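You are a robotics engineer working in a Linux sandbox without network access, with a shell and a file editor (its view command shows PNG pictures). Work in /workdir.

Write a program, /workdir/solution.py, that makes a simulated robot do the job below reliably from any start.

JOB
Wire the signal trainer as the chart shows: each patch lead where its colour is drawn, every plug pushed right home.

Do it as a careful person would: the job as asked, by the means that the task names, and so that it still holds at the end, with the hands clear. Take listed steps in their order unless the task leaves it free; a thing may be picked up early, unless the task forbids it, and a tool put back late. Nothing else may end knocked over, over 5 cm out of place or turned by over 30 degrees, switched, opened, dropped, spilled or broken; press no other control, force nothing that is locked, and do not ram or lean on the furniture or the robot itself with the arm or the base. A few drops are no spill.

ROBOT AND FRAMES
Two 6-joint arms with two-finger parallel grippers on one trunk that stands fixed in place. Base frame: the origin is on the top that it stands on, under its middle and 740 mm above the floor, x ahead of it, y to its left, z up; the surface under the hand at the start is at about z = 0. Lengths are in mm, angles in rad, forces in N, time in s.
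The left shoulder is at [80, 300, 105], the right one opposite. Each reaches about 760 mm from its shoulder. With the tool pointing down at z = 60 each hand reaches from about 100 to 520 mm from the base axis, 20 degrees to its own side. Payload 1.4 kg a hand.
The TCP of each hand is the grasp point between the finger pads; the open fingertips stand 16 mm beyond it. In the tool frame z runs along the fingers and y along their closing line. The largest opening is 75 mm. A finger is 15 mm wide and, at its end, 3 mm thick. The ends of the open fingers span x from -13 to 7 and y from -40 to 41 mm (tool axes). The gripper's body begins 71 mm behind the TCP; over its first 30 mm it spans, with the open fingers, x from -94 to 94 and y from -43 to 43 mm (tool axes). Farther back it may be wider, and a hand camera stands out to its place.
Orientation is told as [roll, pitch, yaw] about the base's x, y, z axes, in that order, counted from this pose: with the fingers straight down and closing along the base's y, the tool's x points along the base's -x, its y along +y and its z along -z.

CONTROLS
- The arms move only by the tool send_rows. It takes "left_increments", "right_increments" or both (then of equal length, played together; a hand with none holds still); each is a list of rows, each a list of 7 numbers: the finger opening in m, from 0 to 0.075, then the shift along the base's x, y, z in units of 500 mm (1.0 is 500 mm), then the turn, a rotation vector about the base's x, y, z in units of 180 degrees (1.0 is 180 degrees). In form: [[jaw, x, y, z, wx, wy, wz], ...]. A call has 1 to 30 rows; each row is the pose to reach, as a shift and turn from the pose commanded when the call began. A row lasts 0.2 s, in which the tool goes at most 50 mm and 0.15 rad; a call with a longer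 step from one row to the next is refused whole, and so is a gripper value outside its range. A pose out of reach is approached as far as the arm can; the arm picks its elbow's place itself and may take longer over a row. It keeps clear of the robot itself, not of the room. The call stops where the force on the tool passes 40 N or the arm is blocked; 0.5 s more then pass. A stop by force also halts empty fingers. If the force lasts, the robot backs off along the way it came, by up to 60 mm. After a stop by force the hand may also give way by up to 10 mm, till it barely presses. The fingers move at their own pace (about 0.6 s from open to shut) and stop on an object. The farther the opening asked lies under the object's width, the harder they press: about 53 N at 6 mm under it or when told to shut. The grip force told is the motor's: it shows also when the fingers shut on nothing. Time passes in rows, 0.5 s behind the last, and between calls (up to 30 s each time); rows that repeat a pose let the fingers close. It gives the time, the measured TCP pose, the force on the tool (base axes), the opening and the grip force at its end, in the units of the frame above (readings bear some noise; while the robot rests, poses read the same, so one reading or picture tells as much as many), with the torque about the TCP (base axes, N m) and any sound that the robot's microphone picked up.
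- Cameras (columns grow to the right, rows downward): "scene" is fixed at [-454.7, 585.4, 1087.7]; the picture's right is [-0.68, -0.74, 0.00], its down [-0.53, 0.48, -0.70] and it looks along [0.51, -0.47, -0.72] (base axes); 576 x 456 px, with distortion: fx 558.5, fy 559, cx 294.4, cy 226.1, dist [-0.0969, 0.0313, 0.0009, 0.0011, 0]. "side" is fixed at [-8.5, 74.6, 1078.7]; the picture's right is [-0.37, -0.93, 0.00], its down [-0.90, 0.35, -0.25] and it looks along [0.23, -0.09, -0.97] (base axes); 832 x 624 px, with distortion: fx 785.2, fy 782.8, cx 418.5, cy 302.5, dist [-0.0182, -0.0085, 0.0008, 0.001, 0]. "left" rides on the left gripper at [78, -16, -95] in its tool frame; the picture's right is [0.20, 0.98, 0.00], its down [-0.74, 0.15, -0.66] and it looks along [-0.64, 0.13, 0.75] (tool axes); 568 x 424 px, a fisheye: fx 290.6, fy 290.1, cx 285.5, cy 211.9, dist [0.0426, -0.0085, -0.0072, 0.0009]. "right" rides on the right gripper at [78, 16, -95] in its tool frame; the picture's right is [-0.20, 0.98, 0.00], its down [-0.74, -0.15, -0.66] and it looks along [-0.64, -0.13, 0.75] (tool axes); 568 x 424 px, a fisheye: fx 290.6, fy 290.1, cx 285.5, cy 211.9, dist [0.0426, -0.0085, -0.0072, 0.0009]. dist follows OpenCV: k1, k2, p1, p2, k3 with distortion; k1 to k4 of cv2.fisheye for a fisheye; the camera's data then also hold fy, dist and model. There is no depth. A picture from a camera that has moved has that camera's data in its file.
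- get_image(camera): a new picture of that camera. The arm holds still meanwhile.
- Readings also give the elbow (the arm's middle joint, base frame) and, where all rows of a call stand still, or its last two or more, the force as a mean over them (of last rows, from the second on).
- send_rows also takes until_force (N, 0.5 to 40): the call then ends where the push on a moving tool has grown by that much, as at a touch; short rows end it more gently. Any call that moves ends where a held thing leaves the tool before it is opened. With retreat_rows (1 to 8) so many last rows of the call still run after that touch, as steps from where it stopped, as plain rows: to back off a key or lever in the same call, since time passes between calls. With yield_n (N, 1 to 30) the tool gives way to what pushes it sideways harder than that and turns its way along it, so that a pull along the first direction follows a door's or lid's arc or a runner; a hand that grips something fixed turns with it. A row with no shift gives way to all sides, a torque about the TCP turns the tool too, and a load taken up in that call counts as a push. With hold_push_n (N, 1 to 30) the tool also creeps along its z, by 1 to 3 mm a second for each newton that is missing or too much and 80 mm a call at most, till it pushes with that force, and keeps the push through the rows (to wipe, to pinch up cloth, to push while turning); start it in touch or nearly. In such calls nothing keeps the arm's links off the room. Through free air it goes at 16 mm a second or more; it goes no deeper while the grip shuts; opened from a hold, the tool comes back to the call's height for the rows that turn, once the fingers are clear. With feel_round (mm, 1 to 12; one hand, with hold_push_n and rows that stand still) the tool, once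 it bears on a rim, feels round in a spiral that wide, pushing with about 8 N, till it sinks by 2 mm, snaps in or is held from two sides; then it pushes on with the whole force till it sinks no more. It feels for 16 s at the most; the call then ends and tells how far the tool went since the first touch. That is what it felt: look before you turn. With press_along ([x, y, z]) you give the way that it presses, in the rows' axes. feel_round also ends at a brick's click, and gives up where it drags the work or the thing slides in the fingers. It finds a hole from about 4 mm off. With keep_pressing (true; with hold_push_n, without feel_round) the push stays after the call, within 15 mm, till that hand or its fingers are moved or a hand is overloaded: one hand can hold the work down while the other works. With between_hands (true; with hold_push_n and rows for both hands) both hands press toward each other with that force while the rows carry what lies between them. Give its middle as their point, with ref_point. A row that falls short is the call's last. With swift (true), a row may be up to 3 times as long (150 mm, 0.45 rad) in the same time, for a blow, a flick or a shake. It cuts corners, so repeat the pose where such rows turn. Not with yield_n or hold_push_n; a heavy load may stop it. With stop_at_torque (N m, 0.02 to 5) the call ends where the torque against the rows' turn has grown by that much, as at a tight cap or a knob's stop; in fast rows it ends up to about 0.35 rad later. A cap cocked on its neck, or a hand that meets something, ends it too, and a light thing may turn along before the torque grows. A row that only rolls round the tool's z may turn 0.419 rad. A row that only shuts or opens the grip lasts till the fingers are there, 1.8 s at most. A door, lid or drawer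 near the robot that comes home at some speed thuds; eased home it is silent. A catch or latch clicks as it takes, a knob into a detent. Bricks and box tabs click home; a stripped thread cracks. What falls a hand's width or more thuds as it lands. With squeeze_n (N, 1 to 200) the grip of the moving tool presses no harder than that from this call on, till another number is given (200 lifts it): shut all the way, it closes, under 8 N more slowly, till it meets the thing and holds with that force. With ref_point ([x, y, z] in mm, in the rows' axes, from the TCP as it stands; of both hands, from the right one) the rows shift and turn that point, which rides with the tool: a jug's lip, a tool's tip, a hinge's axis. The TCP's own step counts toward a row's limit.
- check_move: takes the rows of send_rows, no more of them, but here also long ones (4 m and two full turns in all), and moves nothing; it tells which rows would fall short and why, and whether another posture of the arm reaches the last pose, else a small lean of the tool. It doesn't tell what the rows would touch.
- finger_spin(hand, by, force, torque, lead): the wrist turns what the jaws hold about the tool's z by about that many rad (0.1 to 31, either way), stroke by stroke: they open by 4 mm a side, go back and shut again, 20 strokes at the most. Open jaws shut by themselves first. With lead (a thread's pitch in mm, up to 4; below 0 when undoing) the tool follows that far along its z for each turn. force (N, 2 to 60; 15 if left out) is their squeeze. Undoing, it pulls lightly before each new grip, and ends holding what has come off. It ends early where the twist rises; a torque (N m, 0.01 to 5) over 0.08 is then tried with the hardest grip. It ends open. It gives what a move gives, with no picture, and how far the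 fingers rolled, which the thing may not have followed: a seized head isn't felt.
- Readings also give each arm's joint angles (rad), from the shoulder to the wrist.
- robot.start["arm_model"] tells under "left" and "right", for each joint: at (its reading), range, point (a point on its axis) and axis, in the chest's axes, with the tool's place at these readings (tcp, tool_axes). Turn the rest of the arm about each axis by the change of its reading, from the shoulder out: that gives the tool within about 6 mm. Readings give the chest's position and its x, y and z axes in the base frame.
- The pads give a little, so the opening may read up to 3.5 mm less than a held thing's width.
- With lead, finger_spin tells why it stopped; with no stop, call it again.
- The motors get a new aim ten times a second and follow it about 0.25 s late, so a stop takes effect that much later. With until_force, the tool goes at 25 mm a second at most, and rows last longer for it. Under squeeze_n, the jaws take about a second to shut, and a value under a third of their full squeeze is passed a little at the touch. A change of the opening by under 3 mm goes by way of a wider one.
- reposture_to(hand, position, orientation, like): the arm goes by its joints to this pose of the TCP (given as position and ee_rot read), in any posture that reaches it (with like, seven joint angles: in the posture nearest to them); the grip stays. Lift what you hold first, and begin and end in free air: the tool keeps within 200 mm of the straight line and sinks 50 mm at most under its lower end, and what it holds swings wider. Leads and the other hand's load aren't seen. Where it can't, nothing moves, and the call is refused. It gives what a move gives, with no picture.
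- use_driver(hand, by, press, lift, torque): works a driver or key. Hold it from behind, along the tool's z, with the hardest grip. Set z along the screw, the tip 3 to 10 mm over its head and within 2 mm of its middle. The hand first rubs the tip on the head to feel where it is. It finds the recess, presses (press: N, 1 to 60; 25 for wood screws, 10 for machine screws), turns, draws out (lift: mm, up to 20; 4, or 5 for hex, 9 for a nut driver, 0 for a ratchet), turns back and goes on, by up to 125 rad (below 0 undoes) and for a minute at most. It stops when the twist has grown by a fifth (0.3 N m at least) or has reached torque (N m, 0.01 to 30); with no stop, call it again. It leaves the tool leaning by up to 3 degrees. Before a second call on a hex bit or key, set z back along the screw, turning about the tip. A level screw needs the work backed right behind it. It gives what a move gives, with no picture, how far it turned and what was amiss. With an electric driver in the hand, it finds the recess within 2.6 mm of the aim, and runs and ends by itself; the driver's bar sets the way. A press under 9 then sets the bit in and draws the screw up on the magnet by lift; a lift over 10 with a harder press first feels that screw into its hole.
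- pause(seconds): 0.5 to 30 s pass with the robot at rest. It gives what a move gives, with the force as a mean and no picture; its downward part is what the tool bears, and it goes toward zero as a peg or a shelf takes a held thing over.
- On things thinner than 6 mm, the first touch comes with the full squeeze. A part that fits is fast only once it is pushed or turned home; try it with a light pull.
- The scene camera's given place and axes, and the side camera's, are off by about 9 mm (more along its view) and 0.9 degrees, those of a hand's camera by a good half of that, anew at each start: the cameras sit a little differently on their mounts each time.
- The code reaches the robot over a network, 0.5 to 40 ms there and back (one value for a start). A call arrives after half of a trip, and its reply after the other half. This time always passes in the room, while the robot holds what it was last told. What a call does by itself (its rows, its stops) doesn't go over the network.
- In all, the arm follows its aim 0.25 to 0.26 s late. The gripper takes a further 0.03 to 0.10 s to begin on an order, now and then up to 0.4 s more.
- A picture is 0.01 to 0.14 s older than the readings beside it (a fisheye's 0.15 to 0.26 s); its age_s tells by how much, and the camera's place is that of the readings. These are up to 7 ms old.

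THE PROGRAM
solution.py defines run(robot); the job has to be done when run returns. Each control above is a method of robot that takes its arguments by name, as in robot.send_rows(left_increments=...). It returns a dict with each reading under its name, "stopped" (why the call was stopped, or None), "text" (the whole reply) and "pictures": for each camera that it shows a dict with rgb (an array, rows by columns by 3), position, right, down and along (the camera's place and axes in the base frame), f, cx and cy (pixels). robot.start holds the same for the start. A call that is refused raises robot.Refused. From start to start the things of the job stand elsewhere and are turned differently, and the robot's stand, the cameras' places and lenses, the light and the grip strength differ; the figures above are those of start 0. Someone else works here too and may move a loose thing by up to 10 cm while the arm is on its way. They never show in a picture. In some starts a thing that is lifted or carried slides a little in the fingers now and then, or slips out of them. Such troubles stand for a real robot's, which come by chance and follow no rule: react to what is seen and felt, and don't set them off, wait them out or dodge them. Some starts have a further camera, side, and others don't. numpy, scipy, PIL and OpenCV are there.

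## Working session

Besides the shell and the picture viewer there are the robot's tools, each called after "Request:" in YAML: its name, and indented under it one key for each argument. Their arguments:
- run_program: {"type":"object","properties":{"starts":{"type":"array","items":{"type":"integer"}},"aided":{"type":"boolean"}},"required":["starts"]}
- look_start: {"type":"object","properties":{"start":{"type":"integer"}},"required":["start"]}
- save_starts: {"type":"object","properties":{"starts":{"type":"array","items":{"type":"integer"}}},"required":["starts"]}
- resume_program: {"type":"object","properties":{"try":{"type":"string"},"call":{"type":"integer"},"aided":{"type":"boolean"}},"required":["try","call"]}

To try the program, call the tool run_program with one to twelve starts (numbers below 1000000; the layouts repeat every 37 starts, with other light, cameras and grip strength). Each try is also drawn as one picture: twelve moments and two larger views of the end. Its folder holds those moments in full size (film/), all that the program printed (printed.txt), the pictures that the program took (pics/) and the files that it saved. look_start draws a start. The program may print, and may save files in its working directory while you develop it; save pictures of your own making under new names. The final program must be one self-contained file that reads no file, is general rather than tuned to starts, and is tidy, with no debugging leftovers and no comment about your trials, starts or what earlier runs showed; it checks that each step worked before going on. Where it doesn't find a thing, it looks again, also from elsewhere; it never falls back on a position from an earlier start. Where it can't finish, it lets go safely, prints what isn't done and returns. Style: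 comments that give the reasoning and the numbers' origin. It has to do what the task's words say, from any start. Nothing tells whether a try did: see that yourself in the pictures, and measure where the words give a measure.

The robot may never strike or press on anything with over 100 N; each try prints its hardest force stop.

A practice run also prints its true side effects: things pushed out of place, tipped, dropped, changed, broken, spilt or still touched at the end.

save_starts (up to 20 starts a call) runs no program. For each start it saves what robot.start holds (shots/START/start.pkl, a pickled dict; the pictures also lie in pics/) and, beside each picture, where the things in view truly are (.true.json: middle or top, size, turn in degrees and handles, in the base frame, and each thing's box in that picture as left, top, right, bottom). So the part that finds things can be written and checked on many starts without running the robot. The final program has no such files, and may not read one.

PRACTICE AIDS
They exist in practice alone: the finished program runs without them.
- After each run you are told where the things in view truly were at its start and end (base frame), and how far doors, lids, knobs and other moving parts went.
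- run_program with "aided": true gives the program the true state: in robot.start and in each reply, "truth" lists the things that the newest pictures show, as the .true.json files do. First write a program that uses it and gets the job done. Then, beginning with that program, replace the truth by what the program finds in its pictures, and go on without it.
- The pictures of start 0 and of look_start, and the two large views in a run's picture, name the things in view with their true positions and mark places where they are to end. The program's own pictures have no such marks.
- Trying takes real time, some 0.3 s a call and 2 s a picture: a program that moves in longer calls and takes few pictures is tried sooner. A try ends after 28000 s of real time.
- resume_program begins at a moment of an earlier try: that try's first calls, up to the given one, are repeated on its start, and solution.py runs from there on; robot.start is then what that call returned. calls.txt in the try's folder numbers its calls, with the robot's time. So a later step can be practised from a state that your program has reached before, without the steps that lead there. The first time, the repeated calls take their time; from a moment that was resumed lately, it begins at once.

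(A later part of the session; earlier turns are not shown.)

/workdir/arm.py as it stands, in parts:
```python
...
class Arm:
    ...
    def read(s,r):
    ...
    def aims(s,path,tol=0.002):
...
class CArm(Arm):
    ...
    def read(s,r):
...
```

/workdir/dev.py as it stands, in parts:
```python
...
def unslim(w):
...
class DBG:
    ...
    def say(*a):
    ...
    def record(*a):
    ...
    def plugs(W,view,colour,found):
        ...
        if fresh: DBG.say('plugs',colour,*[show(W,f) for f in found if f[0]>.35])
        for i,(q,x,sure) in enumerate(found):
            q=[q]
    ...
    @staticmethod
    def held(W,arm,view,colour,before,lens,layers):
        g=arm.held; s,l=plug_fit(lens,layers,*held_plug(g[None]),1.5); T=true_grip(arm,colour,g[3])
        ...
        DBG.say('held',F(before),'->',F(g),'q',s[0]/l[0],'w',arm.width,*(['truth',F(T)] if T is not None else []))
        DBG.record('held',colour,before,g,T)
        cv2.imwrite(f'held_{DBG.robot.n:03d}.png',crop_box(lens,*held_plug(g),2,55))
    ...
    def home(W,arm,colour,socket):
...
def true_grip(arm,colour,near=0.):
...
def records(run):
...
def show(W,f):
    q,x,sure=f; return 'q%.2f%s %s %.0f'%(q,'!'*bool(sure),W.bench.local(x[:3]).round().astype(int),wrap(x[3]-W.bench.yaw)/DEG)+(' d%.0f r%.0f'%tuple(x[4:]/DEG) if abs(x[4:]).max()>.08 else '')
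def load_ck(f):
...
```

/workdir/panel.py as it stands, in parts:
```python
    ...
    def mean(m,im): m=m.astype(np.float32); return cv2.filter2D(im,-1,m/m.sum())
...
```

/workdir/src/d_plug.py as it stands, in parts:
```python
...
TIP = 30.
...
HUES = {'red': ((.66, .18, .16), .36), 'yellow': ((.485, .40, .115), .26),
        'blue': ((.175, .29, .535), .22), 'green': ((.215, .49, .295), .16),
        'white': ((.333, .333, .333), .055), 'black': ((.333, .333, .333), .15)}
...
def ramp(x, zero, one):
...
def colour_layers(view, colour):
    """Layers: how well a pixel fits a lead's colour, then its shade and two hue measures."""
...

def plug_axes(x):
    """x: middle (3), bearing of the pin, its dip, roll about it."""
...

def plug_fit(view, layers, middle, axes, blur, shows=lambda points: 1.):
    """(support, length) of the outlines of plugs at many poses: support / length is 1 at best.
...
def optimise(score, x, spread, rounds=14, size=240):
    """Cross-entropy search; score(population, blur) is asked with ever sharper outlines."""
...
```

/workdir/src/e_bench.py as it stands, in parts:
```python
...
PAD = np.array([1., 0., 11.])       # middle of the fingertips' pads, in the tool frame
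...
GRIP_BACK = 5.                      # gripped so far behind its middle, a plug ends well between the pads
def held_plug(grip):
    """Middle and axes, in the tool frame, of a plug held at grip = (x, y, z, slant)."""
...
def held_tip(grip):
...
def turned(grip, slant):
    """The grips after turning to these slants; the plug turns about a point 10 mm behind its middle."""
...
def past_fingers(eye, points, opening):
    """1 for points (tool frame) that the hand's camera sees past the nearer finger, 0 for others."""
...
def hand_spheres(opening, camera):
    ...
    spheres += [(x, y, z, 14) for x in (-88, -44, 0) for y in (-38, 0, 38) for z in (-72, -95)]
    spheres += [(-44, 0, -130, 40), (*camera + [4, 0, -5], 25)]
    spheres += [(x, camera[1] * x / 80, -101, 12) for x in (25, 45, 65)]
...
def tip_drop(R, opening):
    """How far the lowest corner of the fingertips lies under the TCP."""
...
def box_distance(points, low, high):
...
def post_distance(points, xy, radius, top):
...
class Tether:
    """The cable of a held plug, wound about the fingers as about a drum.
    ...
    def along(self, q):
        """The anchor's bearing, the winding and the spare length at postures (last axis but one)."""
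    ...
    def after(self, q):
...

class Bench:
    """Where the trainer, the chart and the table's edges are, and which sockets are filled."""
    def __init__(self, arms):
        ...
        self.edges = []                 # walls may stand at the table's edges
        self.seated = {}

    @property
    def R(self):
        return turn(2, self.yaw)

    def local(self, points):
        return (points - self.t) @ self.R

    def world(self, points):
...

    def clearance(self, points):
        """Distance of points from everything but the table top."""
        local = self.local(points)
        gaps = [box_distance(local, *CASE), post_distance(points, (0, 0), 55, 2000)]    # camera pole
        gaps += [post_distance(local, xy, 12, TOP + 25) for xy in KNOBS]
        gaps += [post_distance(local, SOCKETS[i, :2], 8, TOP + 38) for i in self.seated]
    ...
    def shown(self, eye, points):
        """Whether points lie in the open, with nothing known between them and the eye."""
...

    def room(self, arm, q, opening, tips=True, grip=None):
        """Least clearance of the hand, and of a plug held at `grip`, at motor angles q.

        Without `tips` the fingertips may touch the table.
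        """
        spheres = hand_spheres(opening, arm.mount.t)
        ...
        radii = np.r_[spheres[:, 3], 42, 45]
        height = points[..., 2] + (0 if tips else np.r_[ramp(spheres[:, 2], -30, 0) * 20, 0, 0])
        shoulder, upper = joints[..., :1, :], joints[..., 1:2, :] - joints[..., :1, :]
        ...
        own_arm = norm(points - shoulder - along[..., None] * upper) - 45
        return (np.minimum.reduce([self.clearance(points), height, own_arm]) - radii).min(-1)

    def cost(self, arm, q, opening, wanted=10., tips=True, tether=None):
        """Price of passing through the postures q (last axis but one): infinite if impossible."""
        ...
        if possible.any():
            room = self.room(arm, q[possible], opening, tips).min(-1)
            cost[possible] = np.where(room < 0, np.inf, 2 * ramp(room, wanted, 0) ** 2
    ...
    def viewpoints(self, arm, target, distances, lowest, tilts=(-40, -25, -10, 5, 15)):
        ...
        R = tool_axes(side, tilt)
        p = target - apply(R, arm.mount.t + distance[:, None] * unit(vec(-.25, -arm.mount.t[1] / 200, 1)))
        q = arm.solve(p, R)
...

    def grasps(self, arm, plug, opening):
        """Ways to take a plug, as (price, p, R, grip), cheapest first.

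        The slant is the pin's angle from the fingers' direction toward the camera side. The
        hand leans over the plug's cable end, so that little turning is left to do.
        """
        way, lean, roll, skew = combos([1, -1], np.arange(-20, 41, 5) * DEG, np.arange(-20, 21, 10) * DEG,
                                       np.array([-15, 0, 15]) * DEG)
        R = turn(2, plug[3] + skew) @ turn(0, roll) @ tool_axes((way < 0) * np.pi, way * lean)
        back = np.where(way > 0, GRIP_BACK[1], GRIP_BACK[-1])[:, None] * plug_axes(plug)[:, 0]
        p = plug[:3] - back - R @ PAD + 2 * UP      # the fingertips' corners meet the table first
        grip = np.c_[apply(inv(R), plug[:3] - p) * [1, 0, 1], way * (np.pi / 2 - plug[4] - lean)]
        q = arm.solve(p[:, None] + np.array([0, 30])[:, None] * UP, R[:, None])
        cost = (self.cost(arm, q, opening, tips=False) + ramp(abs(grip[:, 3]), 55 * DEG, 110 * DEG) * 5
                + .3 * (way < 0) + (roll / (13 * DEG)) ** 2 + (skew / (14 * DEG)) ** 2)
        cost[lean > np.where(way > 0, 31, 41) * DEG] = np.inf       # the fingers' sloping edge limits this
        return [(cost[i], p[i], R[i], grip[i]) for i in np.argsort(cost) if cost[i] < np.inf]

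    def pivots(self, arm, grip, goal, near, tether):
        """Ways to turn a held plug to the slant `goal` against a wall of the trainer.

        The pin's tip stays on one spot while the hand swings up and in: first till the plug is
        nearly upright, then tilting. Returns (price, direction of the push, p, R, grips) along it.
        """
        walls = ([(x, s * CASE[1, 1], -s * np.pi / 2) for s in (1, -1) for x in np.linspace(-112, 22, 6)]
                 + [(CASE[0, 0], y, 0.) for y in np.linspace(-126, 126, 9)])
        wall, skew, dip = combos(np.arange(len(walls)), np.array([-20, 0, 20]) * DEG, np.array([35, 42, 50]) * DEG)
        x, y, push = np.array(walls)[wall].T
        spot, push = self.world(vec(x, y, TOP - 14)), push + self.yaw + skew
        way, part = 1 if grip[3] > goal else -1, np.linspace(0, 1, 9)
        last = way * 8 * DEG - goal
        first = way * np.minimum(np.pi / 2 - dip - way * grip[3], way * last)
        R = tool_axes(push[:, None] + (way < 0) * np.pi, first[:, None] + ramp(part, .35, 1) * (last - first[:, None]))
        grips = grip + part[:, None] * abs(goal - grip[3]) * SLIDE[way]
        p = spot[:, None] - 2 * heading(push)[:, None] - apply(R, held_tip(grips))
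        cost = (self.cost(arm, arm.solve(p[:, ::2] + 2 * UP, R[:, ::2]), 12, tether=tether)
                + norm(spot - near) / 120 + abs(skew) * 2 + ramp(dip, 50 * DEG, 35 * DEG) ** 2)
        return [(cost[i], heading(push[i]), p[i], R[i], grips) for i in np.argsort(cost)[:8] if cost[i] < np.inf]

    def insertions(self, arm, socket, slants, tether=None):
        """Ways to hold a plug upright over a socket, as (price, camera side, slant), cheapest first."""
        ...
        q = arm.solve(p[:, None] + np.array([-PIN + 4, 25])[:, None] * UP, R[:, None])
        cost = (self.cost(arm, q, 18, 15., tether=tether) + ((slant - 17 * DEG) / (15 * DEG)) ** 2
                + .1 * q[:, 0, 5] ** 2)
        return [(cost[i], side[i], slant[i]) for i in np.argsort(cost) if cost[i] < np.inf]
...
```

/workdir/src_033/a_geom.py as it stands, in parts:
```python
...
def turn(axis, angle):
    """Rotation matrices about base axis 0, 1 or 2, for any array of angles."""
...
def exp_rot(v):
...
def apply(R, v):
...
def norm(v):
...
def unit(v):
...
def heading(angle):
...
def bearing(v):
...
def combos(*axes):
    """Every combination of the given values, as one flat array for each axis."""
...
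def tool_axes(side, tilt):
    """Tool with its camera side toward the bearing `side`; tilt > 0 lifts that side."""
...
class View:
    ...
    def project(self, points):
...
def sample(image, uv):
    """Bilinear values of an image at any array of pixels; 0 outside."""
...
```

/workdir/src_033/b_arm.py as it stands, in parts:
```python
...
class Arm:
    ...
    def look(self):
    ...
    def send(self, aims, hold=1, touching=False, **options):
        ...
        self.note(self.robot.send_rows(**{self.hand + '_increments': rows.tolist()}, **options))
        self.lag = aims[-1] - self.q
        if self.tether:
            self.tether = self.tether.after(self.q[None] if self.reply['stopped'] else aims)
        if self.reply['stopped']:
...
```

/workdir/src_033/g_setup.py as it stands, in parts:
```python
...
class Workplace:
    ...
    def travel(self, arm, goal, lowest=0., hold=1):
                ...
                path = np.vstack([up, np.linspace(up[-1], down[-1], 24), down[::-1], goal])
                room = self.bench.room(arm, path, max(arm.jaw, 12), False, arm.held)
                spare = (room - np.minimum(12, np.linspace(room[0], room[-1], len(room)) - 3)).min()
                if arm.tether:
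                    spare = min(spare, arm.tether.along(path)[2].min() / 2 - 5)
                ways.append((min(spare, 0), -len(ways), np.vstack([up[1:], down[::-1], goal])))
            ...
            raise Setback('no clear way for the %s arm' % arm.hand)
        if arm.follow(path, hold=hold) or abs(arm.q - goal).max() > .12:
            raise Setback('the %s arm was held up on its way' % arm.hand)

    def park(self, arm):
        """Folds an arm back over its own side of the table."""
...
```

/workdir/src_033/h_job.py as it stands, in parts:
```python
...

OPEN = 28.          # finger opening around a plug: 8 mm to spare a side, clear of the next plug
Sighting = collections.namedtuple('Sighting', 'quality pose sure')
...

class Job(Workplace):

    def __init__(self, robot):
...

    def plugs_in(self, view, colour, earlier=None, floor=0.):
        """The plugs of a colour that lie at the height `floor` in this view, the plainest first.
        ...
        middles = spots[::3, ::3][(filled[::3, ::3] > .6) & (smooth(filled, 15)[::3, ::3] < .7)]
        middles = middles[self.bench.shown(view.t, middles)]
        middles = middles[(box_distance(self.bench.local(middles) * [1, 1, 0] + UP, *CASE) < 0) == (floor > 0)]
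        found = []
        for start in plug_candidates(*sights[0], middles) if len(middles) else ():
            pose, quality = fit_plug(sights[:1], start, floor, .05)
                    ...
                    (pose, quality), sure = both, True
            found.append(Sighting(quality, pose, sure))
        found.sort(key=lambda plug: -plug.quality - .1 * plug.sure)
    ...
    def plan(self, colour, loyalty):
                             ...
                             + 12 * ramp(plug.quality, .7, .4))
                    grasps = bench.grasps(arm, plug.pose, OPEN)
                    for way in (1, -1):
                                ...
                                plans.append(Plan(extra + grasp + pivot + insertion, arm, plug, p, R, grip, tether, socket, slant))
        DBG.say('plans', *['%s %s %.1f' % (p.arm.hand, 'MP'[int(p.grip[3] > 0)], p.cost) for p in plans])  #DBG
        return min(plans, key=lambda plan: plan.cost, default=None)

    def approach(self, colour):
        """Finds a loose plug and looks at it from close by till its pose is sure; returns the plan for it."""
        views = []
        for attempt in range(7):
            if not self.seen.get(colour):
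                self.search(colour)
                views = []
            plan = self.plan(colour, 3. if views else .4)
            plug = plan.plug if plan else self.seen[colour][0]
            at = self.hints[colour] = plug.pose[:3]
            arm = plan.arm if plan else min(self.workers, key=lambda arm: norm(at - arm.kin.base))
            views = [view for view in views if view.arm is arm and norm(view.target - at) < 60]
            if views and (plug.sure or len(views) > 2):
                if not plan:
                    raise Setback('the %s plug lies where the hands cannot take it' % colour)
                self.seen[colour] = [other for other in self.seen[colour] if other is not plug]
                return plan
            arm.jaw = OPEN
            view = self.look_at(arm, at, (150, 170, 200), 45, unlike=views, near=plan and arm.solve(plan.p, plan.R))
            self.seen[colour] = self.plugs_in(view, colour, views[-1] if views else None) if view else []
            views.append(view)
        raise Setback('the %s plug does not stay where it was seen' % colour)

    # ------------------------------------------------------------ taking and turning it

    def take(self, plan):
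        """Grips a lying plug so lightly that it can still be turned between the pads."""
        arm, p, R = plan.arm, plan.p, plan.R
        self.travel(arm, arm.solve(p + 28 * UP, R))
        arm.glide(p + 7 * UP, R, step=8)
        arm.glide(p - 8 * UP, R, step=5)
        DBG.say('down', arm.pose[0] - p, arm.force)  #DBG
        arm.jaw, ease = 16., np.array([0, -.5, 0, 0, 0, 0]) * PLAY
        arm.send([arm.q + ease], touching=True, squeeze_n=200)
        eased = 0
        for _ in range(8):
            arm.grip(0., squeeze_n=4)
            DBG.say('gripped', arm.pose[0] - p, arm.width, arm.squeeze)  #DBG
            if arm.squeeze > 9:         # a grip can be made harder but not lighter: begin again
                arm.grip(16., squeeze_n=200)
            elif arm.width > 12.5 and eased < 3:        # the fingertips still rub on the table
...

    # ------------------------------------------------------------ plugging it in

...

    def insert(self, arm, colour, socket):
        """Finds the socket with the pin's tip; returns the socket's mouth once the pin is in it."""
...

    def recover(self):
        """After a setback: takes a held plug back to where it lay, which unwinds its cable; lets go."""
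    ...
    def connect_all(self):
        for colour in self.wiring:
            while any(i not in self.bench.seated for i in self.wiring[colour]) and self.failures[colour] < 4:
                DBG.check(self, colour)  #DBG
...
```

View /workdir/v/a.png

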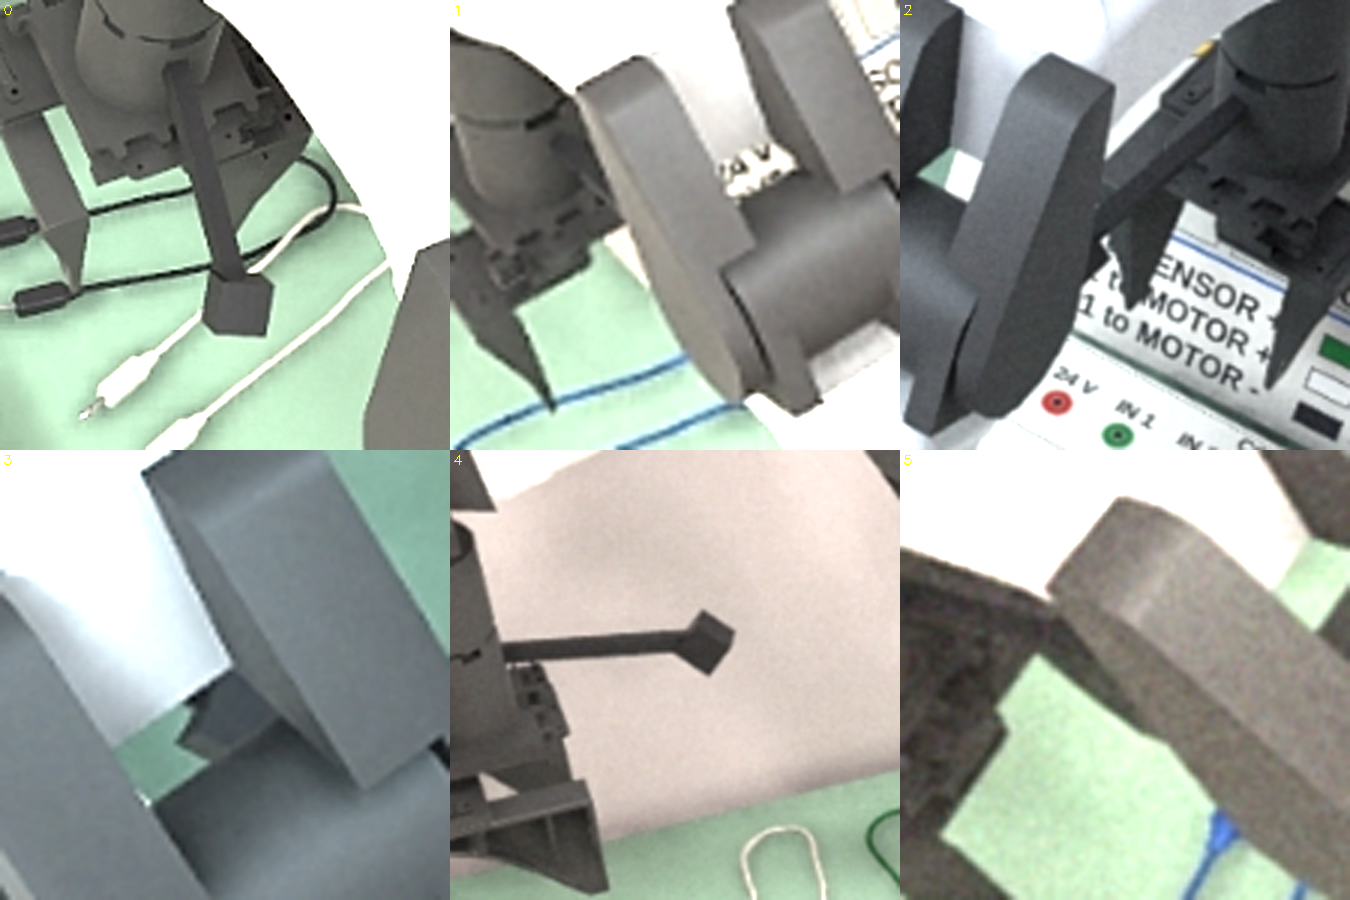

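```bash
cd /workdir && python3 - <<'E'
f='src/e_bench.py'; s=open(f).read()
s=s.replace("(*camera + [4, 0, -5], 25)]","(*camera + [4, 0, -5], 21)]")
s=s.replace('''    def clearance(self, points):
        """Distance of points from everything but the table top."""
        local = self.local(points)
        gaps = [box_distance(local, *CASE), post_distance(points, (0, 0), 55, 2000)]    # camera pole
''','''    def clearance(self, points, floor=0.):
        """Distance of points from everything above the `floor`, which is the table or the panel."""
        local = self.local(points)
        gaps = [post_distance(points, (0, 0), 55, 2000)]        # the pole of the cameras
        gaps += [box_distance(local, *CASE)] * (floor < TOP)
''')
s=s.replace('''    def room(self, arm, q, opening, tips=True, grip=None):
        """Least clearance of the hand, and of a plug held at `grip`, at motor angles q.

        Without `tips` the fingertips may touch the table.
        """''','''    def room(self, arm, q, opening, floor=None, grip=None):
        """Least clearance of the hand, and of a plug held at `grip`, at motor angles q.

        The fingertips may touch the `floor`, if one is given.
        """''')
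s=s.replace("height = points[..., 2] + (0 if tips else np.r_[ramp(spheres[:, 2], -30, 0) * 20, 0, 0])",
 "height = points[..., 2] + (0 if floor is None else np.r_[ramp(spheres[:, 2], -30, 0) * 20, 0, 0] - floor)")
s=s.replace("[self.clearance(points), height, own_arm]","[self.clearance(points, floor or 0), height, own_arm]")
s=s.replace("wanted=10., tips=True, tether=None","wanted=10., floor=None, tether=None").replace("self.room(arm, q[possible], opening, tips)","self.room(arm, q[possible], opening, floor)")
s=s.replace("unit(vec(-.25, -arm.mount.t[1] / 200, 1))","unit(vec(-.35, -arm.mount.t[1] / 200, 1))")
a=s.index('    def grasps(self'); b=s.index('    def insertions(self')
s=s[:a]+'''    def grasps(self, arm, plug, opening):
        """Ways to take a plug, cheapest first.

        The slant is the pin's angle from the fingers' direction toward the camera side. The
        hand leans over the plug's cable end if it can, so that little turning is left to do.
        """
        pose, wide = plug.pose, opening > 24
        way, lean, roll, skew = combos([1, -1], np.r_[-30:10:10, 10:41:5] * DEG, np.arange(-20, 21, 10) * DEG,
                                       np.array([-30, -15, 0, 15, 30] if wide else [0]) * DEG)
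        R = turn(2, pose[3] + skew) @ turn(0, roll) @ tool_axes((way < 0) * np.pi, way * lean)
        # The fingertips go down to the floor, unless the plug hangs well above it.
        spot = pose[:3] - GRIP_BACK * plug_axes(pose)[:, 0]
        height = max(plug.floor, spot[2] - 13) + tip_drop(R, 12)
        p = spot - R[:, :, 0] - R[:, :, 2] * ((spot[2] - R[:, 2, 0] - height) / R[:, 2, 2])[:, None]
        grip = np.c_[apply(inv(R), pose[:3] - p) * [1, 0, 1], way * (np.pi / 2 - pose[4] - lean)]
        q = arm.solve(p[:, None] + np.array([0, 30])[:, None] * UP, R[:, None])
        tips = vec(*combos([-5, 1, 7], np.outer([-1, 1], np.linspace(10, opening / 2 + 4, 4)), 13))
        cost = (self.cost(arm, q, opening, floor=plug.floor) + 25 * plug.clutter(p[:, None] + tips @ inv(R)).mean(1)
                + ramp(abs(grip[:, 3]), 55 * DEG, 110 * DEG) * 4 + (roll / (13 * DEG)) ** 2
                + (skew / (16 * DEG)) ** 2 + 1.5 * (not wide) + self.whim(len(p)))
        cost[lean > np.where(way > 0, 31, 41) * DEG] = np.inf       # the fingers' sloping edge limits this
        return [Grasp(cost[i], p[i], R[i], grip[i], opening) for i in np.argsort(cost) if cost[i] < np.inf]

    def pivots(self, arm, grip, goal, near, tether):
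        """Ways to turn a held plug to the slant `goal` against a wall of the trainer.

        The pin's tip creeps up the wall while the hand swings up and in: first till the plug is
        nearly upright, then tilting. Returns (price, direction of the push, p, R, grips) along it.
        """
        walls = ([(x, s * CASE[1, 1], -s * np.pi / 2) for s in (1, -1) for x in np.linspace(-112, 22, 6)]
                 + [(CASE[0, 0], y, 0.) for y in np.linspace(-126, 126, 9)])
        wall, skew, dip = combos(np.arange(len(walls)), np.array([-20, 0, 20]) * DEG, np.array([35, 42, 50]) * DEG)
        x, y, push = np.array(walls)[wall].T
        spot, push = self.world(vec(x, y, 0)), push + self.yaw + skew
        way, part = 1 if grip[3] > goal else -1, np.linspace(0, 1, 9)
        last = way * 10 * DEG - goal
        first = way * np.minimum(np.pi / 2 - dip - way * grip[3], way * last)
        R = tool_axes(push[:, None] + (way < 0) * np.pi, first[:, None] + ramp(part, .35, 1) * (last - first[:, None]))
        grips = turned(grip, grip[3] + part * (goal - grip[3]))
        p = (spot - 2 * heading(push))[:, None] + (TOP - 22 + 9 * part)[:, None] * UP - apply(R, held_tip(grips))
        cost = (self.cost(arm, arm.solve(p[:, ::2], R[:, ::2]), 12, wanted=6, tether=tether) + norm(spot - near) / 120
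                + abs(skew) * 2 + ramp(dip, 50 * DEG, 35 * DEG) ** 2 + self.whim(len(p)))
        return [(cost[i], heading(push[i]), p[i], R[i], grips) for i in np.argsort(cost)[:8] if cost[i] < np.inf]

    def drags(self, arm, start, end, floor):
        """Ways to drag a plug between two places under the shut fingertips, as (price, p, R)."""
        side, tilt, roll = combos(bearing(arm.kin.base - start) + np.arange(-120, 121, 20) * DEG,
                                  np.arange(-45, 31, 15) * DEG, np.arange(-20, 21, 20) * DEG)
        R = tool_axes(side, tilt) @ turn(0, roll)
        lowest = vec(1 - 6 * ramp(abs(tilt), 0, .2) * np.sign(tilt), 0, 16)
        p = start - apply(R, lowest)
        q = arm.solve(p[:, None] + np.array([25 * UP, -6 * UP, end - start - 6 * UP]), R[:, None])
        cost = self.cost(arm, q, 0, 8, floor) + (tilt / .5) ** 2 + (roll / .35) ** 2 + self.whim(len(p))
        return [(cost[i], p[i], R[i]) for i in np.argsort(cost) if cost[i] < np.inf]

'''+s[b:]
s=s.replace("((slant - 17 * DEG) / (15 * DEG)) ** 2\n                + .1 * q[:, 0, 5] ** 2)","((slant - 21 * DEG) / (12 * DEG)) ** 2\n                + .1 * q[:, 0, 5] ** 2 + self.whim(len(p)))")
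s=s.replace('''        self.seated = {}

''','''        self.seated = {}
        self.random, self.restless = np.random.default_rng(0), 0.

    def whim(self, n):
        """Random surcharges, so that what has failed is not tried the same way again."""
        return self.restless * self.random.random(n)

''')
s=s.replace('''class Bench:''','''Grasp = collections.namedtuple('Grasp', 'cost p R grip opening')


class Bench:''')
open(f,'w').write(s)

f='src/g_setup.py'; s=open(f).read()
s=s.replace("max(arm.jaw, 12), False, arm.held)","max(arm.jaw, 12), 0., arm.held)")
s=s.replace("arm.tether.along(path)[2].min() / 2 - 5)","arm.tether.along(path)[2].min() / 3 - 3)")
s=s.replace('''        if arm.follow(path, hold=hold) or''','''        if arm.follow(path, hold=hold) or''')
open(f,'w').write(s)

f='src/b_arm.py'; s=open(f).read()
s=s.replace('''        self.lag = aims[-1] - self.q
''','''        self.lag = aims[-1] - self.q
        self.strain = np.maximum(abs(self.lag) - PLAY, 0)
''')
open(f,'w').write(s)

f='src/h_job.py'; s=open(f).read()
a=s.index('OPEN = 28.'); b=s.index('class Job')
s=s[:a]+'''OPENINGS = 28., 20.                 # around a plug: with 8 mm to spare a side, or 4 mm in a crowd
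Sighting = collections.namedtuple('Sighting', 'quality pose sure floor clutter')
Plan = collections.namedtuple('Plan', 'cost arm plug grasp tether socket slant')


'''+s[b:]
s=s.replace("found.append(Sighting(quality, pose, sure))","found.append(Sighting(quality, pose, sure, floor, clutter))")
s=s.replace('''        found = []
        for start in plug''','''        found, clutter = [], Clutter([v for v, _ in sights], floor)
        for start in plug''')
s=s.replace('''        middles = middles[self.bench.shown(view.t, middles)]
''','''        middles = middles[self.bench.shown(view.t, middles) & self.in_reach_of_lead(colour, middles)]
''')
s=s.replace('''    def plugs_in(self''','''    def in_reach_of_lead(self, colour, points):
        """Whether a loose plug can lie at these points, given where the lead's other end is."""
        seated = [SOCKETS[i] for i in self.wiring[colour] if i in self.bench.seated]
        middle, reach = (seated[0], Tether.LENGTH) if seated else (CASE.mean(0), 480)
        return norm(self.bench.local(points) - middle) < reach

    def plugs_in(self''')
a=s.index("                    grasps = bench.grasps(arm, plug.pose, OPEN)"); b=s.index("        DBG.say('plans'")
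s=s[:a]+'''                    grasps = sorted((grasp for opening in OPENINGS for grasp in bench.grasps(arm, plug, opening)),
                                    key=lambda grasp: grasp.cost)
                    for way in (1, -1):
                        for grasp in [grasp for grasp in grasps if grasp.grip[3] * way > 0][:1]:
                            if plans and grasp.cost + extra > min(plan.cost for plan in plans):
                                continue
                            tether = Tether(arm, arm.solve(grasp.p, grasp.R), way, anchor, fixed)
                            for pivot, _, p, R, _ in bench.pivots(arm, grasp.grip, slant, at, tether)[:1]:
                                insertion = bench.insertions(arm, socket, [slant], tether.after(arm.solve(p, R)))[0][0]
                                plans.append(Plan(extra + grasp.cost + pivot + insertion, arm, plug, grasp, tether, socket, slant))
'''+s[b:]
s=s.replace("'%s %s %.1f' % (p.arm.hand, 'MP'[int(p.grip[3] > 0)], p.cost)","'%s %s %.1f/%.1f' % (p.arm.hand, 'MP'[int(p.grasp.grip[3] > 0)], p.grasp.cost, p.cost)")
a=s.index("    def approach(self"); b=s.index("    # ------------------------------------------------------------ plugging it in")
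s=s[:a]+'''    def approach(self, colour):
        """Finds a loose plug and looks at it from close by till its pose is sure.

        Returns the plug and the plan for it, if there is one.
        """
        views = []
        for attempt in range(7):
            if not self.seen.get(colour):
                self.search(colour)
                views = []
            plan = self.plan(colour, 3. if views else .4)
            plug = plan.plug if plan else self.seen[colour][0]
            at = self.hints[colour] = plug.pose[:3]
            arm = plan.arm if plan else min(self.workers, key=lambda arm: norm(at - arm.kin.base))
            views = [view for view in views if view.arm is arm and norm(view.target - at) < 60]
            if views and (plug.sure or len(views) > 2):
                return plug, plan
            arm.jaw = OPENINGS[0]
            view = self.look_at(arm, at, (150, 170, 200), plug.floor + 45, unlike=views,
                                near=plan and arm.solve(plan.grasp.p, plan.grasp.R))
            self.seen[colour] = self.plugs_in(view, colour, views[-1] if views else None, plug.floor) if view else []
            views.append(view)
        raise Setback('the %s plug does not stay where it was seen' % colour)

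    # ------------------------------------------------------------ taking and turning it

    def shift(self, colour, plug):
        """Drags a plug that is hemmed in to a better place, with the shut fingertips on its back."""
        bench, at = self.bench, plug.pose[:3]
        angle, length = combos(np.arange(12) * 30 * DEG, [30., 60.])
        moves = length[:, None] * heading(angle)
        way = at + np.linspace(0, 1, 5)[:, None, None] * moves
        room = bench.clearance(way[:, :, None] + np.array([-18, 0, TIP])[:, None] * plug_axes(plug.pose)[:, 0], plug.floor)
        cost = (5 * ramp(room[-1].min(1), 50, 0) + 5 * plug.clutter(way[2:]).mean(0) + length / 60
                + bench.whim(len(moves)))
        free = (room > np.minimum(room[0], 10) - 2).all((0, 2)) & self.in_reach_of_lead(colour, way[-1] + 1.5 * moves)
        options = []
        for i in [i for i in np.argsort(cost) if free[i]][:8]:
            moved = plug._replace(pose=np.r_[way[-1, i], plug.pose[3:]])
            then = min([grasp.cost for arm in self.workers for grasp in bench.grasps(arm, moved, OPENINGS[0])[:1]] + [15])
            options += [(cost[i] + then + price + 2 * (arm is not self.active), arm, p, R, moves[i]) for arm in self.workers
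                        for price, p, R in bench.drags(arm, at + 6 * UP, at + 6 * UP + moves[i], plug.floor)[:1]]
        if not options:
            raise Setback('the %s plug lies where the hands cannot get at it' % colour)
        price, arm, p, R, move = min(options, key=lambda option: option[0])
        DBG.say('== SHIFT', colour, arm.hand, 'cost', price, 'at', bench.local(at), 'by', move @ bench.R, 'tool', R[:, 2] @ bench.R * 10)  #DBG
        arm.jaw = 1.
        self.travel(arm, arm.solve(p + 22 * UP, R))
        arm.glide(p + 3 * UP, R, step=8)
        # The aim lies 8 mm under the plug's back, and 10 mm ahead for the drag on the soft wrist.
        arm.glide(p - 8 * UP, R, step=5, touching=True)
        DBG.say('on it', arm.pose[0] - p, arm.force)  #DBG
        DBG.snap(self, arm)  #DBG
        arm.follow(arm.solve(p - 8 * UP + np.linspace(0, 1 + 10 / norm(move), 8)[1:, None] * move, R), step=8, touching=True)
        DBG.say('dragged', arm.pose[0] - p - move, arm.force)  #DBG
        DBG.snap(self, arm)  #DBG
        arm.play([arm.q, *arm.straight(arm.pose[0] + 30 * UP)])
        self.seen[colour] = [plug._replace(pose=np.r_[at + move, plug.pose[3:]], sure=False)]

    def take(self, plan):
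        """Grips a lying plug so lightly that it can still be turned between the pads."""
        arm, (_, p, R, grip, arm.jaw) = plan.arm, plan.grasp
        self.seen[self.colour] = [other for other in self.seen[self.colour] if other is not plan.plug]
        touch = p + (tip_drop(R, arm.jaw) - tip_drop(R, 12)) * UP
        self.travel(arm, arm.solve(touch + 28 * UP, R))
        for height in (6, -8) if p[2] - tip_drop(R, 12) < plan.plug.floor + 4 else (6, 0):
            arm.glide(touch + height * UP, R, step=7)
            DBG.say('down', arm.pose[0] - touch, arm.force)  #DBG
            if (arm.pose[0] - touch)[2] > max(height, 0) + 4.5:
                raise Setback('the fingers came down on something')
        # At 14.5 mm the plug cannot stand on its edge. The shoulder then takes the load off the tips.
        arm.grip(14.5, squeeze_n=200)
        ease, eased = np.array([0, -.5, 0, 0, 0, 0]) * PLAY, 0
        arm.send([arm.q + ease], touching=True)
        for _ in range(8):
            arm.grip(0., squeeze_n=4)
            DBG.say('gripped', arm.pose[0] - p, arm.width, arm.squeeze)  #DBG
            if arm.squeeze > 9 and arm.width > 9:   # a grip can be made harder but not lighter
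                arm.grip(14.8, squeeze_n=200)
            elif arm.width > 12.5 and eased < 3:    # the fingertips still rub on the table
                arm.send([arm.q + arm.lag + ease], touching=True)
                eased += 1
            else:
                break
        arm.held, arm.tether, self.taken = grip, plan.tether, plan.grasp
        arm.glide(p + 30 * UP, R, hold=2)
        if not (11 < arm.width < 12.6 and arm.squeeze < 10):    # the body is 12 mm wide
            raise Setback('the plug was not gripped squarely')
        DBG.grip(self, arm)  #DBG

    def pivot(self, arm, goal):
        """Pushes the pin against a wall of the trainer while the hand swings over it.

        Returns whether the hand went as it should with the pin on the wall.
        """
        for _, push, p, R, grips in self.bench.pivots(arm, arm.held, goal, arm.pose[0], arm.tether)[:1]:
            before = p[0] - 12 * push
            self.travel(arm, arm.solve(before, R[0]), 75)
            if abs(arm.pose[0][2] - before[2]) > 2.5:
                arm.glide(before, R[0], step=5)
            q, tips, lag, leads = arm.solve(p, R), held_tip(grips), arm.lag, []
            for change in np.diff(q, axis=0, prepend=[arm.q]):
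                lag = np.where(abs(change) > .003, PLAY * np.sign(change), lag)
                leads.append(lag)
            # The plug turns at 1 to 7 N. The push starts low and grows by what the hand is left
            # behind, at 4 mm a newton in the soft wrist.
            force = 1.
            for stage in [(0, 1, 2), (3, 4), (5, 6), (7,)] + [(8,)] * 7:
                arm.play([arm.pushing(p[i], R[i], force * push, tips[i]) + leads[i] for i in stage], step=6, touching=True)
                i = stage[-1]
                short = p[i] + R[i] @ PAD - arm.pose[0] - arm.pose[1] @ PAD
                DBG.say('pivot', i, force, 'short', short @ push, short[2], arm.width, arm.squeeze)  #DBG
                if arm.reply['stopped'] or i == 8 and short @ push < 2 or force > 9:
                    break
                force = max(force + min(2., .2 * short @ push), 0.)
            arm.held = turned(arm.held, [goal + np.sign(arm.held[3] - goal) * np.clip(short @ push, -6, 15) / 40])[0]
            self.stand_back(arm, push)
            DBG.say('pivoted at', self.bench.local(p[-1]), 'wound, spare', np.array(arm.tether.along(arm.q[None]))[1:, 0] / [DEG, 1])  #DBG
            return abs(short @ push) < 5
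        raise Setback('no wall is in reach to turn the plug against')

    def stand_back(self, arm, push):
        """Leaves the wall and, if there is room, tips the hand till the plug shows against the table."""
        p, R = arm.pose
        back, tilt = combos([20., 45.], np.array([0, 15, 30]) * DEG)
        p, R = p - back[:, None] * push + 12 * UP, R @ turn(1, tilt)
        behind = p + 110 * unit(apply(R, held_tip(arm.held) - arm.mount.t))
        cost = (self.bench.cost(arm, arm.solve(p, R)[:, None], 12, tether=arm.tether) + tilt + back / 100
                + 2 * ramp(self.bench.clearance(behind), 20, -10))
        best = cost.argmin()
        arm.play([arm.q, *arm.straight(p[best], R[best])], step=15, hold=2)

    def inspect(self, arm, doubt, distance_doubt=2., trust=10.):
        """Looks at the held plug and corrects its grip, which may be `doubt` off.

        One picture tells little about the tip's distance from the camera, so this has its own
        doubt. A quite different slant has to fit better by `trust` mm of outline. Returns the view,
        and whether the plug showed plainly.
        """
        if not 9.5 < arm.width < 12.6:
            raise Setback('the plug slipped from the fingers')
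        view, before = self.look(arm), arm.held
        lens, layers = view.at(*arm.camera()), colour_layers(view, self.colour)

        def fit(guess, doubt, distance_doubt):
            def score(x, blur):
                support, length = plug_fit(lens, layers, *held_plug(x), blur, lambda at: past_fingers(lens.t, at, 12))
                farther = norm(held_tip(x) - lens.t) - norm(held_tip(guess) - lens.t)
                return (support - .2 * length - 2 * (((x - guess) / doubt) ** 2).sum(-1)
                        - 2 * (farther / distance_doubt) ** 2)
            grip = optimise(score, guess, 1.3 * doubt, size=300)
            return score(grip[None], 1.5)[0], grip
        near = fit(before, doubt, distance_doubt)
        far = max((fit(guess, np.array([3.5, .7, 3.5, 8 * DEG]), 4.) for guess in turned(before, np.arange(-60, 101, 20) * DEG)),
                  key=lambda fit: fit[0])
        score, grip = far if far[0] > max(near[0] + trust, 10) else near
        arm.held = grip if score > 5 else before
        DBG.held(self, arm, view, self.colour, before, lens, (near[0], far[0], far[1][3] / DEG))  #DBG
        return view, score > 15

'''+s[b:]
a=s.index("    def insert(self"); b=s.index("    def recover(self")
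s=s[:a]+'''    def caught(self, arm):
        """Whether the pin is in a hole: then the hand cannot be swayed, though it does not press."""
        (p, R), tip, places = arm.pose, held_tip(arm.held), []
        for force in (2.5, -2.5, 0):
            arm.play([arm.pushing(p, R, force * unit(R[:, 1] * [1, 1, 0]), tip)], touching=True)
            places.append(arm.pose[0] + arm.pose[1] @ tip)
        DBG.say('sway', norm(places[0] - places[1]))  #DBG
        return norm(places[0] - places[1]) < 7

    def push_home(self, arm, mouth):
        """Pushes until the plug snaps home; if it jams, grips it anew, as the socket has it."""
        arm.sounds = ''
        for force in (22, 30, 34, 34):
            self.press(arm, mouth, np.linspace(8, force, 4))
            arm.play([arm.q], touching=True)
            if 'snap' in arm.sounds:
                return True
            DBG.snap(self, arm)  #DBG
            if not self.caught(arm):
                break
            arm.grip(16.)
            arm.grip(0.)
        return False

    def insert(self, arm, socket):
        """Finds the socket with the pin's tip and pushes the plug home; False if it has to be turned again."""
        bench, distance_doubt = self.bench, 2.
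        for _, side, _ in bench.insertions(arm, socket, arm.held[3:], arm.tether)[:1]:
            R = tool_axes(side, -arm.held[3])
            p = bench.world(SOCKETS[socket]) + 20 * UP - R @ held_tip(arm.held)
            self.travel(arm, arm.solve(p, R), 140, hold=2)
            DBG.say('hover', bench.local(arm.pose[0]) - bench.local(p), 'side', (side - bench.yaw) / DEG, 'wound, spare', np.array(arm.tether.along(arm.q[None]))[1:, 0] / [DEG, 1])  #DBG
            if norm(arm.pose[0] - p) > 16:
                raise Setback('the cable holds the hand back')
            for shift in [(0, 0)] * 3 + [(2.5, 0), (-2.5, 0), (0, 2.5), (0, -2.5), (5, 0), (-5, 0)]:
                view, _ = self.inspect(arm, np.array([2, .6, 2, 4 * DEG]), distance_doubt, 15.)
                if not upright(arm.held, 6 * DEG):
                    return False
                mouth, up = self.sight_socket(view, socket)
                R = exp_rot(np.cross(UP, up)) @ tool_axes(side, -arm.held[3])
                depth = self.peck(arm, mouth + turn(2, side) @ vec(*shift, 0), R)
                if depth > 6.5 or depth > 1.5 and self.press(arm, mouth, (4, 8)) > depth + 3:
                    if self.push_home(arm, mouth):
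                        return True
                    distance_doubt = 4.
                else:
                    # The tip stood on the panel, and that tells how far from the camera it is.
                    ray = unit(held_tip(arm.held) - arm.camera()[0])
                    arm.held = arm.held + np.r_[ray * np.clip((depth - .5) / (R @ ray)[2], -6, 6), 0]
                    distance_doubt = .2
                arm.play([arm.q], touching=True, hold=0)
                arm.glide(mouth + 20 * UP - R @ held_tip(arm.held), R, hold=2)
        raise Setback('the pin did not find socket %s' % LABELS[socket])

    def let_go(self, arm):
        arm.held = arm.tether = None
        arm.grip(24., squeeze_n=200)
        arm.glide(arm.pose[0] + 45 * UP, step=12)

    def connect(self, colour):
        """Puts one loose plug of a lead into one of its sockets."""
        self.colour, failures = colour, self.failures[colour]
        self.bench.restless = min(failures, 2) * 1.5
        for shifts in range(4):
            plug, plan = self.approach(colour)
            if plan and plan.grasp.cost < (7, 10, 20, 99)[shifts]:
                break
            self.shift(colour, plug)
        else:
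            raise Setback('the %s plug lies where the hands cannot take it' % colour)
        arm = plan.arm
        DBG.say('== PLAN', colour, plan.socket, arm.hand, 'cost', plan.grasp.cost, plan.cost, 'slant', plan.grasp.grip[3] / DEG, 'at', self.bench.local(plug.pose[:3]), 'open', plan.grasp.opening, 'roll', plan.grasp.R[2, 1] / DEG)  #DBG
        self.take(plan)
        for _ in range(3):
            smooth_swing = self.pivot(arm, plan.slant)
            plain = self.inspect(arm, np.array([3, .7, 3, 7 * DEG]), trust=10. * smooth_swing)[1]
            if upright(arm.held) and (plain or smooth_swing):
                break
        else:
            raise Setback('the plug did not turn upright')
        arm.grip(0., squeeze_n=200)
        if not self.insert(arm, plan.socket):
            raise Setback('the plug turned in the fingers')
        DBG.home(self, arm, colour, plan.socket)  #DBG
        self.bench.seated[plan.socket] = colour
        self.failures[colour] = 0
        self.let_go(arm)

'''+s[b:]
s=s.replace('''class Job(Workplace):
''','''def upright(grip, slack=0.):
    """Whether a plug is held so that its pin shows and the hand can set it upright over the panel."""
    return 6 * DEG - slack < grip[3] < 36 * DEG + slack


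class Job(Workplace):
''')
s=s.replace("self.failures[colour] < 4","self.failures[colour] < 5")
open(f,'w').write(s)

f='src/d_plug.py'; s=open(f).read()
s=s.replace('''def plug_axes(x):''','''class Clutter:
    """Tells for points of the floor how plainly a lead covers them in every one of some views."""

    def __init__(self, views, floor):
        colours = list(HUES)[:4] if floor else HUES     # the panel itself is white and black
        self.floor = floor
        self.maps = [(view, np.max([colour_layers(view, c)[..., 0] for c in colours], 0) * view.sight) for view in views]

    def __call__(self, points):
        points = points * [1, 1, 0] + (self.floor + 6) * UP
        return np.min([ramp(sample(covered, view.project(points)), .3, .7) for view, covered in self.maps], 0)


def plug_axes(x):''')
open(f,'w').write(s)

f='dev.py'; s=open(f).read()
s=s.replace("for i,(q,x,sure) in enumerate(found):","for i,(q,x,sure,*_) in enumerate(found):").replace("q,x,sure=f;","q,x,sure,*_=f;")
a=s.index("    def held(W"); b=s.index("        DBG.record('held'")
s=s[:a]+'''    def snap(W,arm):
        arm.send([arm.q+arm.lag],touching=True,hold=0) if 0 else None
        v=W.look(arm); DBG.say('snap')
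    @staticmethod
    def grip(W,arm):
        v=W.look(arm); T=true_grip(arm,W.colour,arm.held[3]); F=lambda g:'%s %.0f'%(g[:3],g[3]/DEG)
        DBG.say('taken',F(arm.held),*(['truth',F(T)] if T is not None else [])); DBG.record('taken',W.colour,arm.held,T)
    @staticmethod
    def held(W,arm,view,colour,before,lens,sc):
        g=arm.held; T=true_grip(arm,colour,g[3])
        F=lambda g:'%s %.0f'%(g[:3],g[3]/DEG)
        DBG.say('held',F(before),'->',F(g),'sc %.0f far %.0f@%.0f'%sc,'w',arm.width,*(['truth',F(T)] if T is not None else []))
'''+s[b:]
open(f,'w').write(s)
f='src/g_setup.py'; s=open(f).read()
s=s.replace('''            raise Setback('the %s arm was held up on its way' % arm.hand)
''','''            raise Setback('the %s arm was held up on its way' % arm.hand)
        DBG.say('travel strain', (arm.strain * 1e3).round())  #DBG
''')
open(f,'w').write(s)
E
cat > t18.py <<'E'
from dev import *
import sys
# replan recorded close views with the new code
for s,n,c in[(1,177,'yellow'),(1,516,'white'),(9,397,'blue'),(9,527,'white'),(3,535,'black'),(13,642,'black'),(9,162,'red'),(9,239,'yellow'),(9,297,'yellow'),(13,64,'red'),(13,80,'red'),(13,226,'blue'),(13,334,'green'),(3,27,'red'),(1,80,'red'),(13,453,'white')]:
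    run=f'runs/033_start{s}'
    ck=max(k for k in [int(f.split('_')[-1][:-4]) for f in glob.glob(run+'/ck_*')] if k<=n)
    W=load_ck(f'{run}/ck_{ck}.pkl'); W.bench.random,W.bench.restless=np.random.default_rng(0),0.
    V={r[0]:r for r in records(run) if r[1]=='view'}
    v=unslim(V[n][2]); W.active=[a for a in W.arms if a.hand==v.hand][0]; t=time.time()
    W.seen[c]=W.plugs_in(v,c)
    if not W.seen[c]: print(s,n,c,'none'); continue
    P=W.plan(c,3.)
    print(s,n,c,show(W,W.seen[c][0]),'|',P and 'g%.1f t%.1f slant %.0f open %.0f roll %.0f skew %.0f'%(P.grasp.cost,P.cost,P.grasp.grip[3]/DEG,P.grasp.opening,P.grasp.R[2,1]/DEG,(P.grasp.R[:,1]@heading(P.plug.pose[3]))/DEG),'%.1fs'%(time.time()-t))
E
python3 t18.py
```

```text
Traceback (most recent call last):
  File "/workdir/t18.py", line 7, in <module>
    W=load_ck(f'{run}/ck_{ck}.pkl'); W.bench.random,W.bench.restless=np.random.default_rng(0),0.
  File "/workdir/dev.py", line 120, in load_ck
    W=pickle.load(gzip.open(f,'rb'))[0]
      ~~~~~~~~~~~^^^^^^^^^^^^^^^^^^^
TypeError: Sighting.__new__() missing 2 required positional arguments: 'floor' and 'clutter'
```

```bash
cd /workdir && sed -i "s/'quality pose sure floor clutter')/'quality pose sure floor clutter', defaults=(0., None))/" src/h_job.py && cat >> dev.py <<'E'
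Sighting.__new__.__defaults__=(0.,None)
Plan.__new__=staticmethod(lambda c,*a:tuple.__new__(c,a[:7]))
E
sed -i "s/, defaults=(0., None))/)/" src/h_job.py; python3 t18.py
```

```text
1 177 yellow q0.76! [-103  158    7] 44 | None 0.8s
1 516 white q0.78! [-144 -146    6] -85 | g12.0 t12.5 slant -50 open 28 roll 20 skew -27 0.9s
9 397 blue q0.86! [ 75 196   6] 44 | None 0.5s
9 527 white q0.86! [-125 -155    6] 179 | None 0.6s
3 535 black q0.73 [ 107 -175    5] 32 | None 0.8s
13 642 black q0.77! [-146 -130    6] 147 | None 0.5s
9 162 red q0.85! [-88 205   6] 121 | g9.2 t12.9 slant -70 open 28 roll 0 skew 0 0.6s
9 239 yellow q0.75 [-61 225   7] -84 | g7.6 t10.0 slant 56 open 20 roll 0 skew -0 1.1s
9 297 yellow q0.84 [ -6 165  15] 144 d26 r-9 | g11.9 t14.4 slant 94 open 20 roll -20 skew -0 0.7s
13 64 red q0.84! [-146  161    7] 177 | g6.2 t7.4 slant 75 open 28 roll -20 skew 14 0.5s
13 80 red q0.87! [-100  182    6] -178 | g2.1 t3.3 slant 75 open 28 roll -10 skew -0 0.7s
13 226 blue q0.68 [113 203   8] 27 d9 r-1 | g12.7 t16.7 slant -56 open 28 roll 0 skew 0 0.9s
13 334 green q0.80! [-113 -217    6] 112 | g2.5 t3.9 slant 90 open 28 roll 0 skew -0 0.9s
3 27 red q0.83! [-194  173    6] -103 | g0.3 t1.3 slant 60 open 28 roll 0 skew -0 0.8s
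1 80 red q0.86! [-200  233    5] 160 | g1.6 t3.9 slant 60 open 28 roll 0 skew 15 0.8s
13 453 white q0.87! [  50 -157    7] -79 | None 0.6s
```

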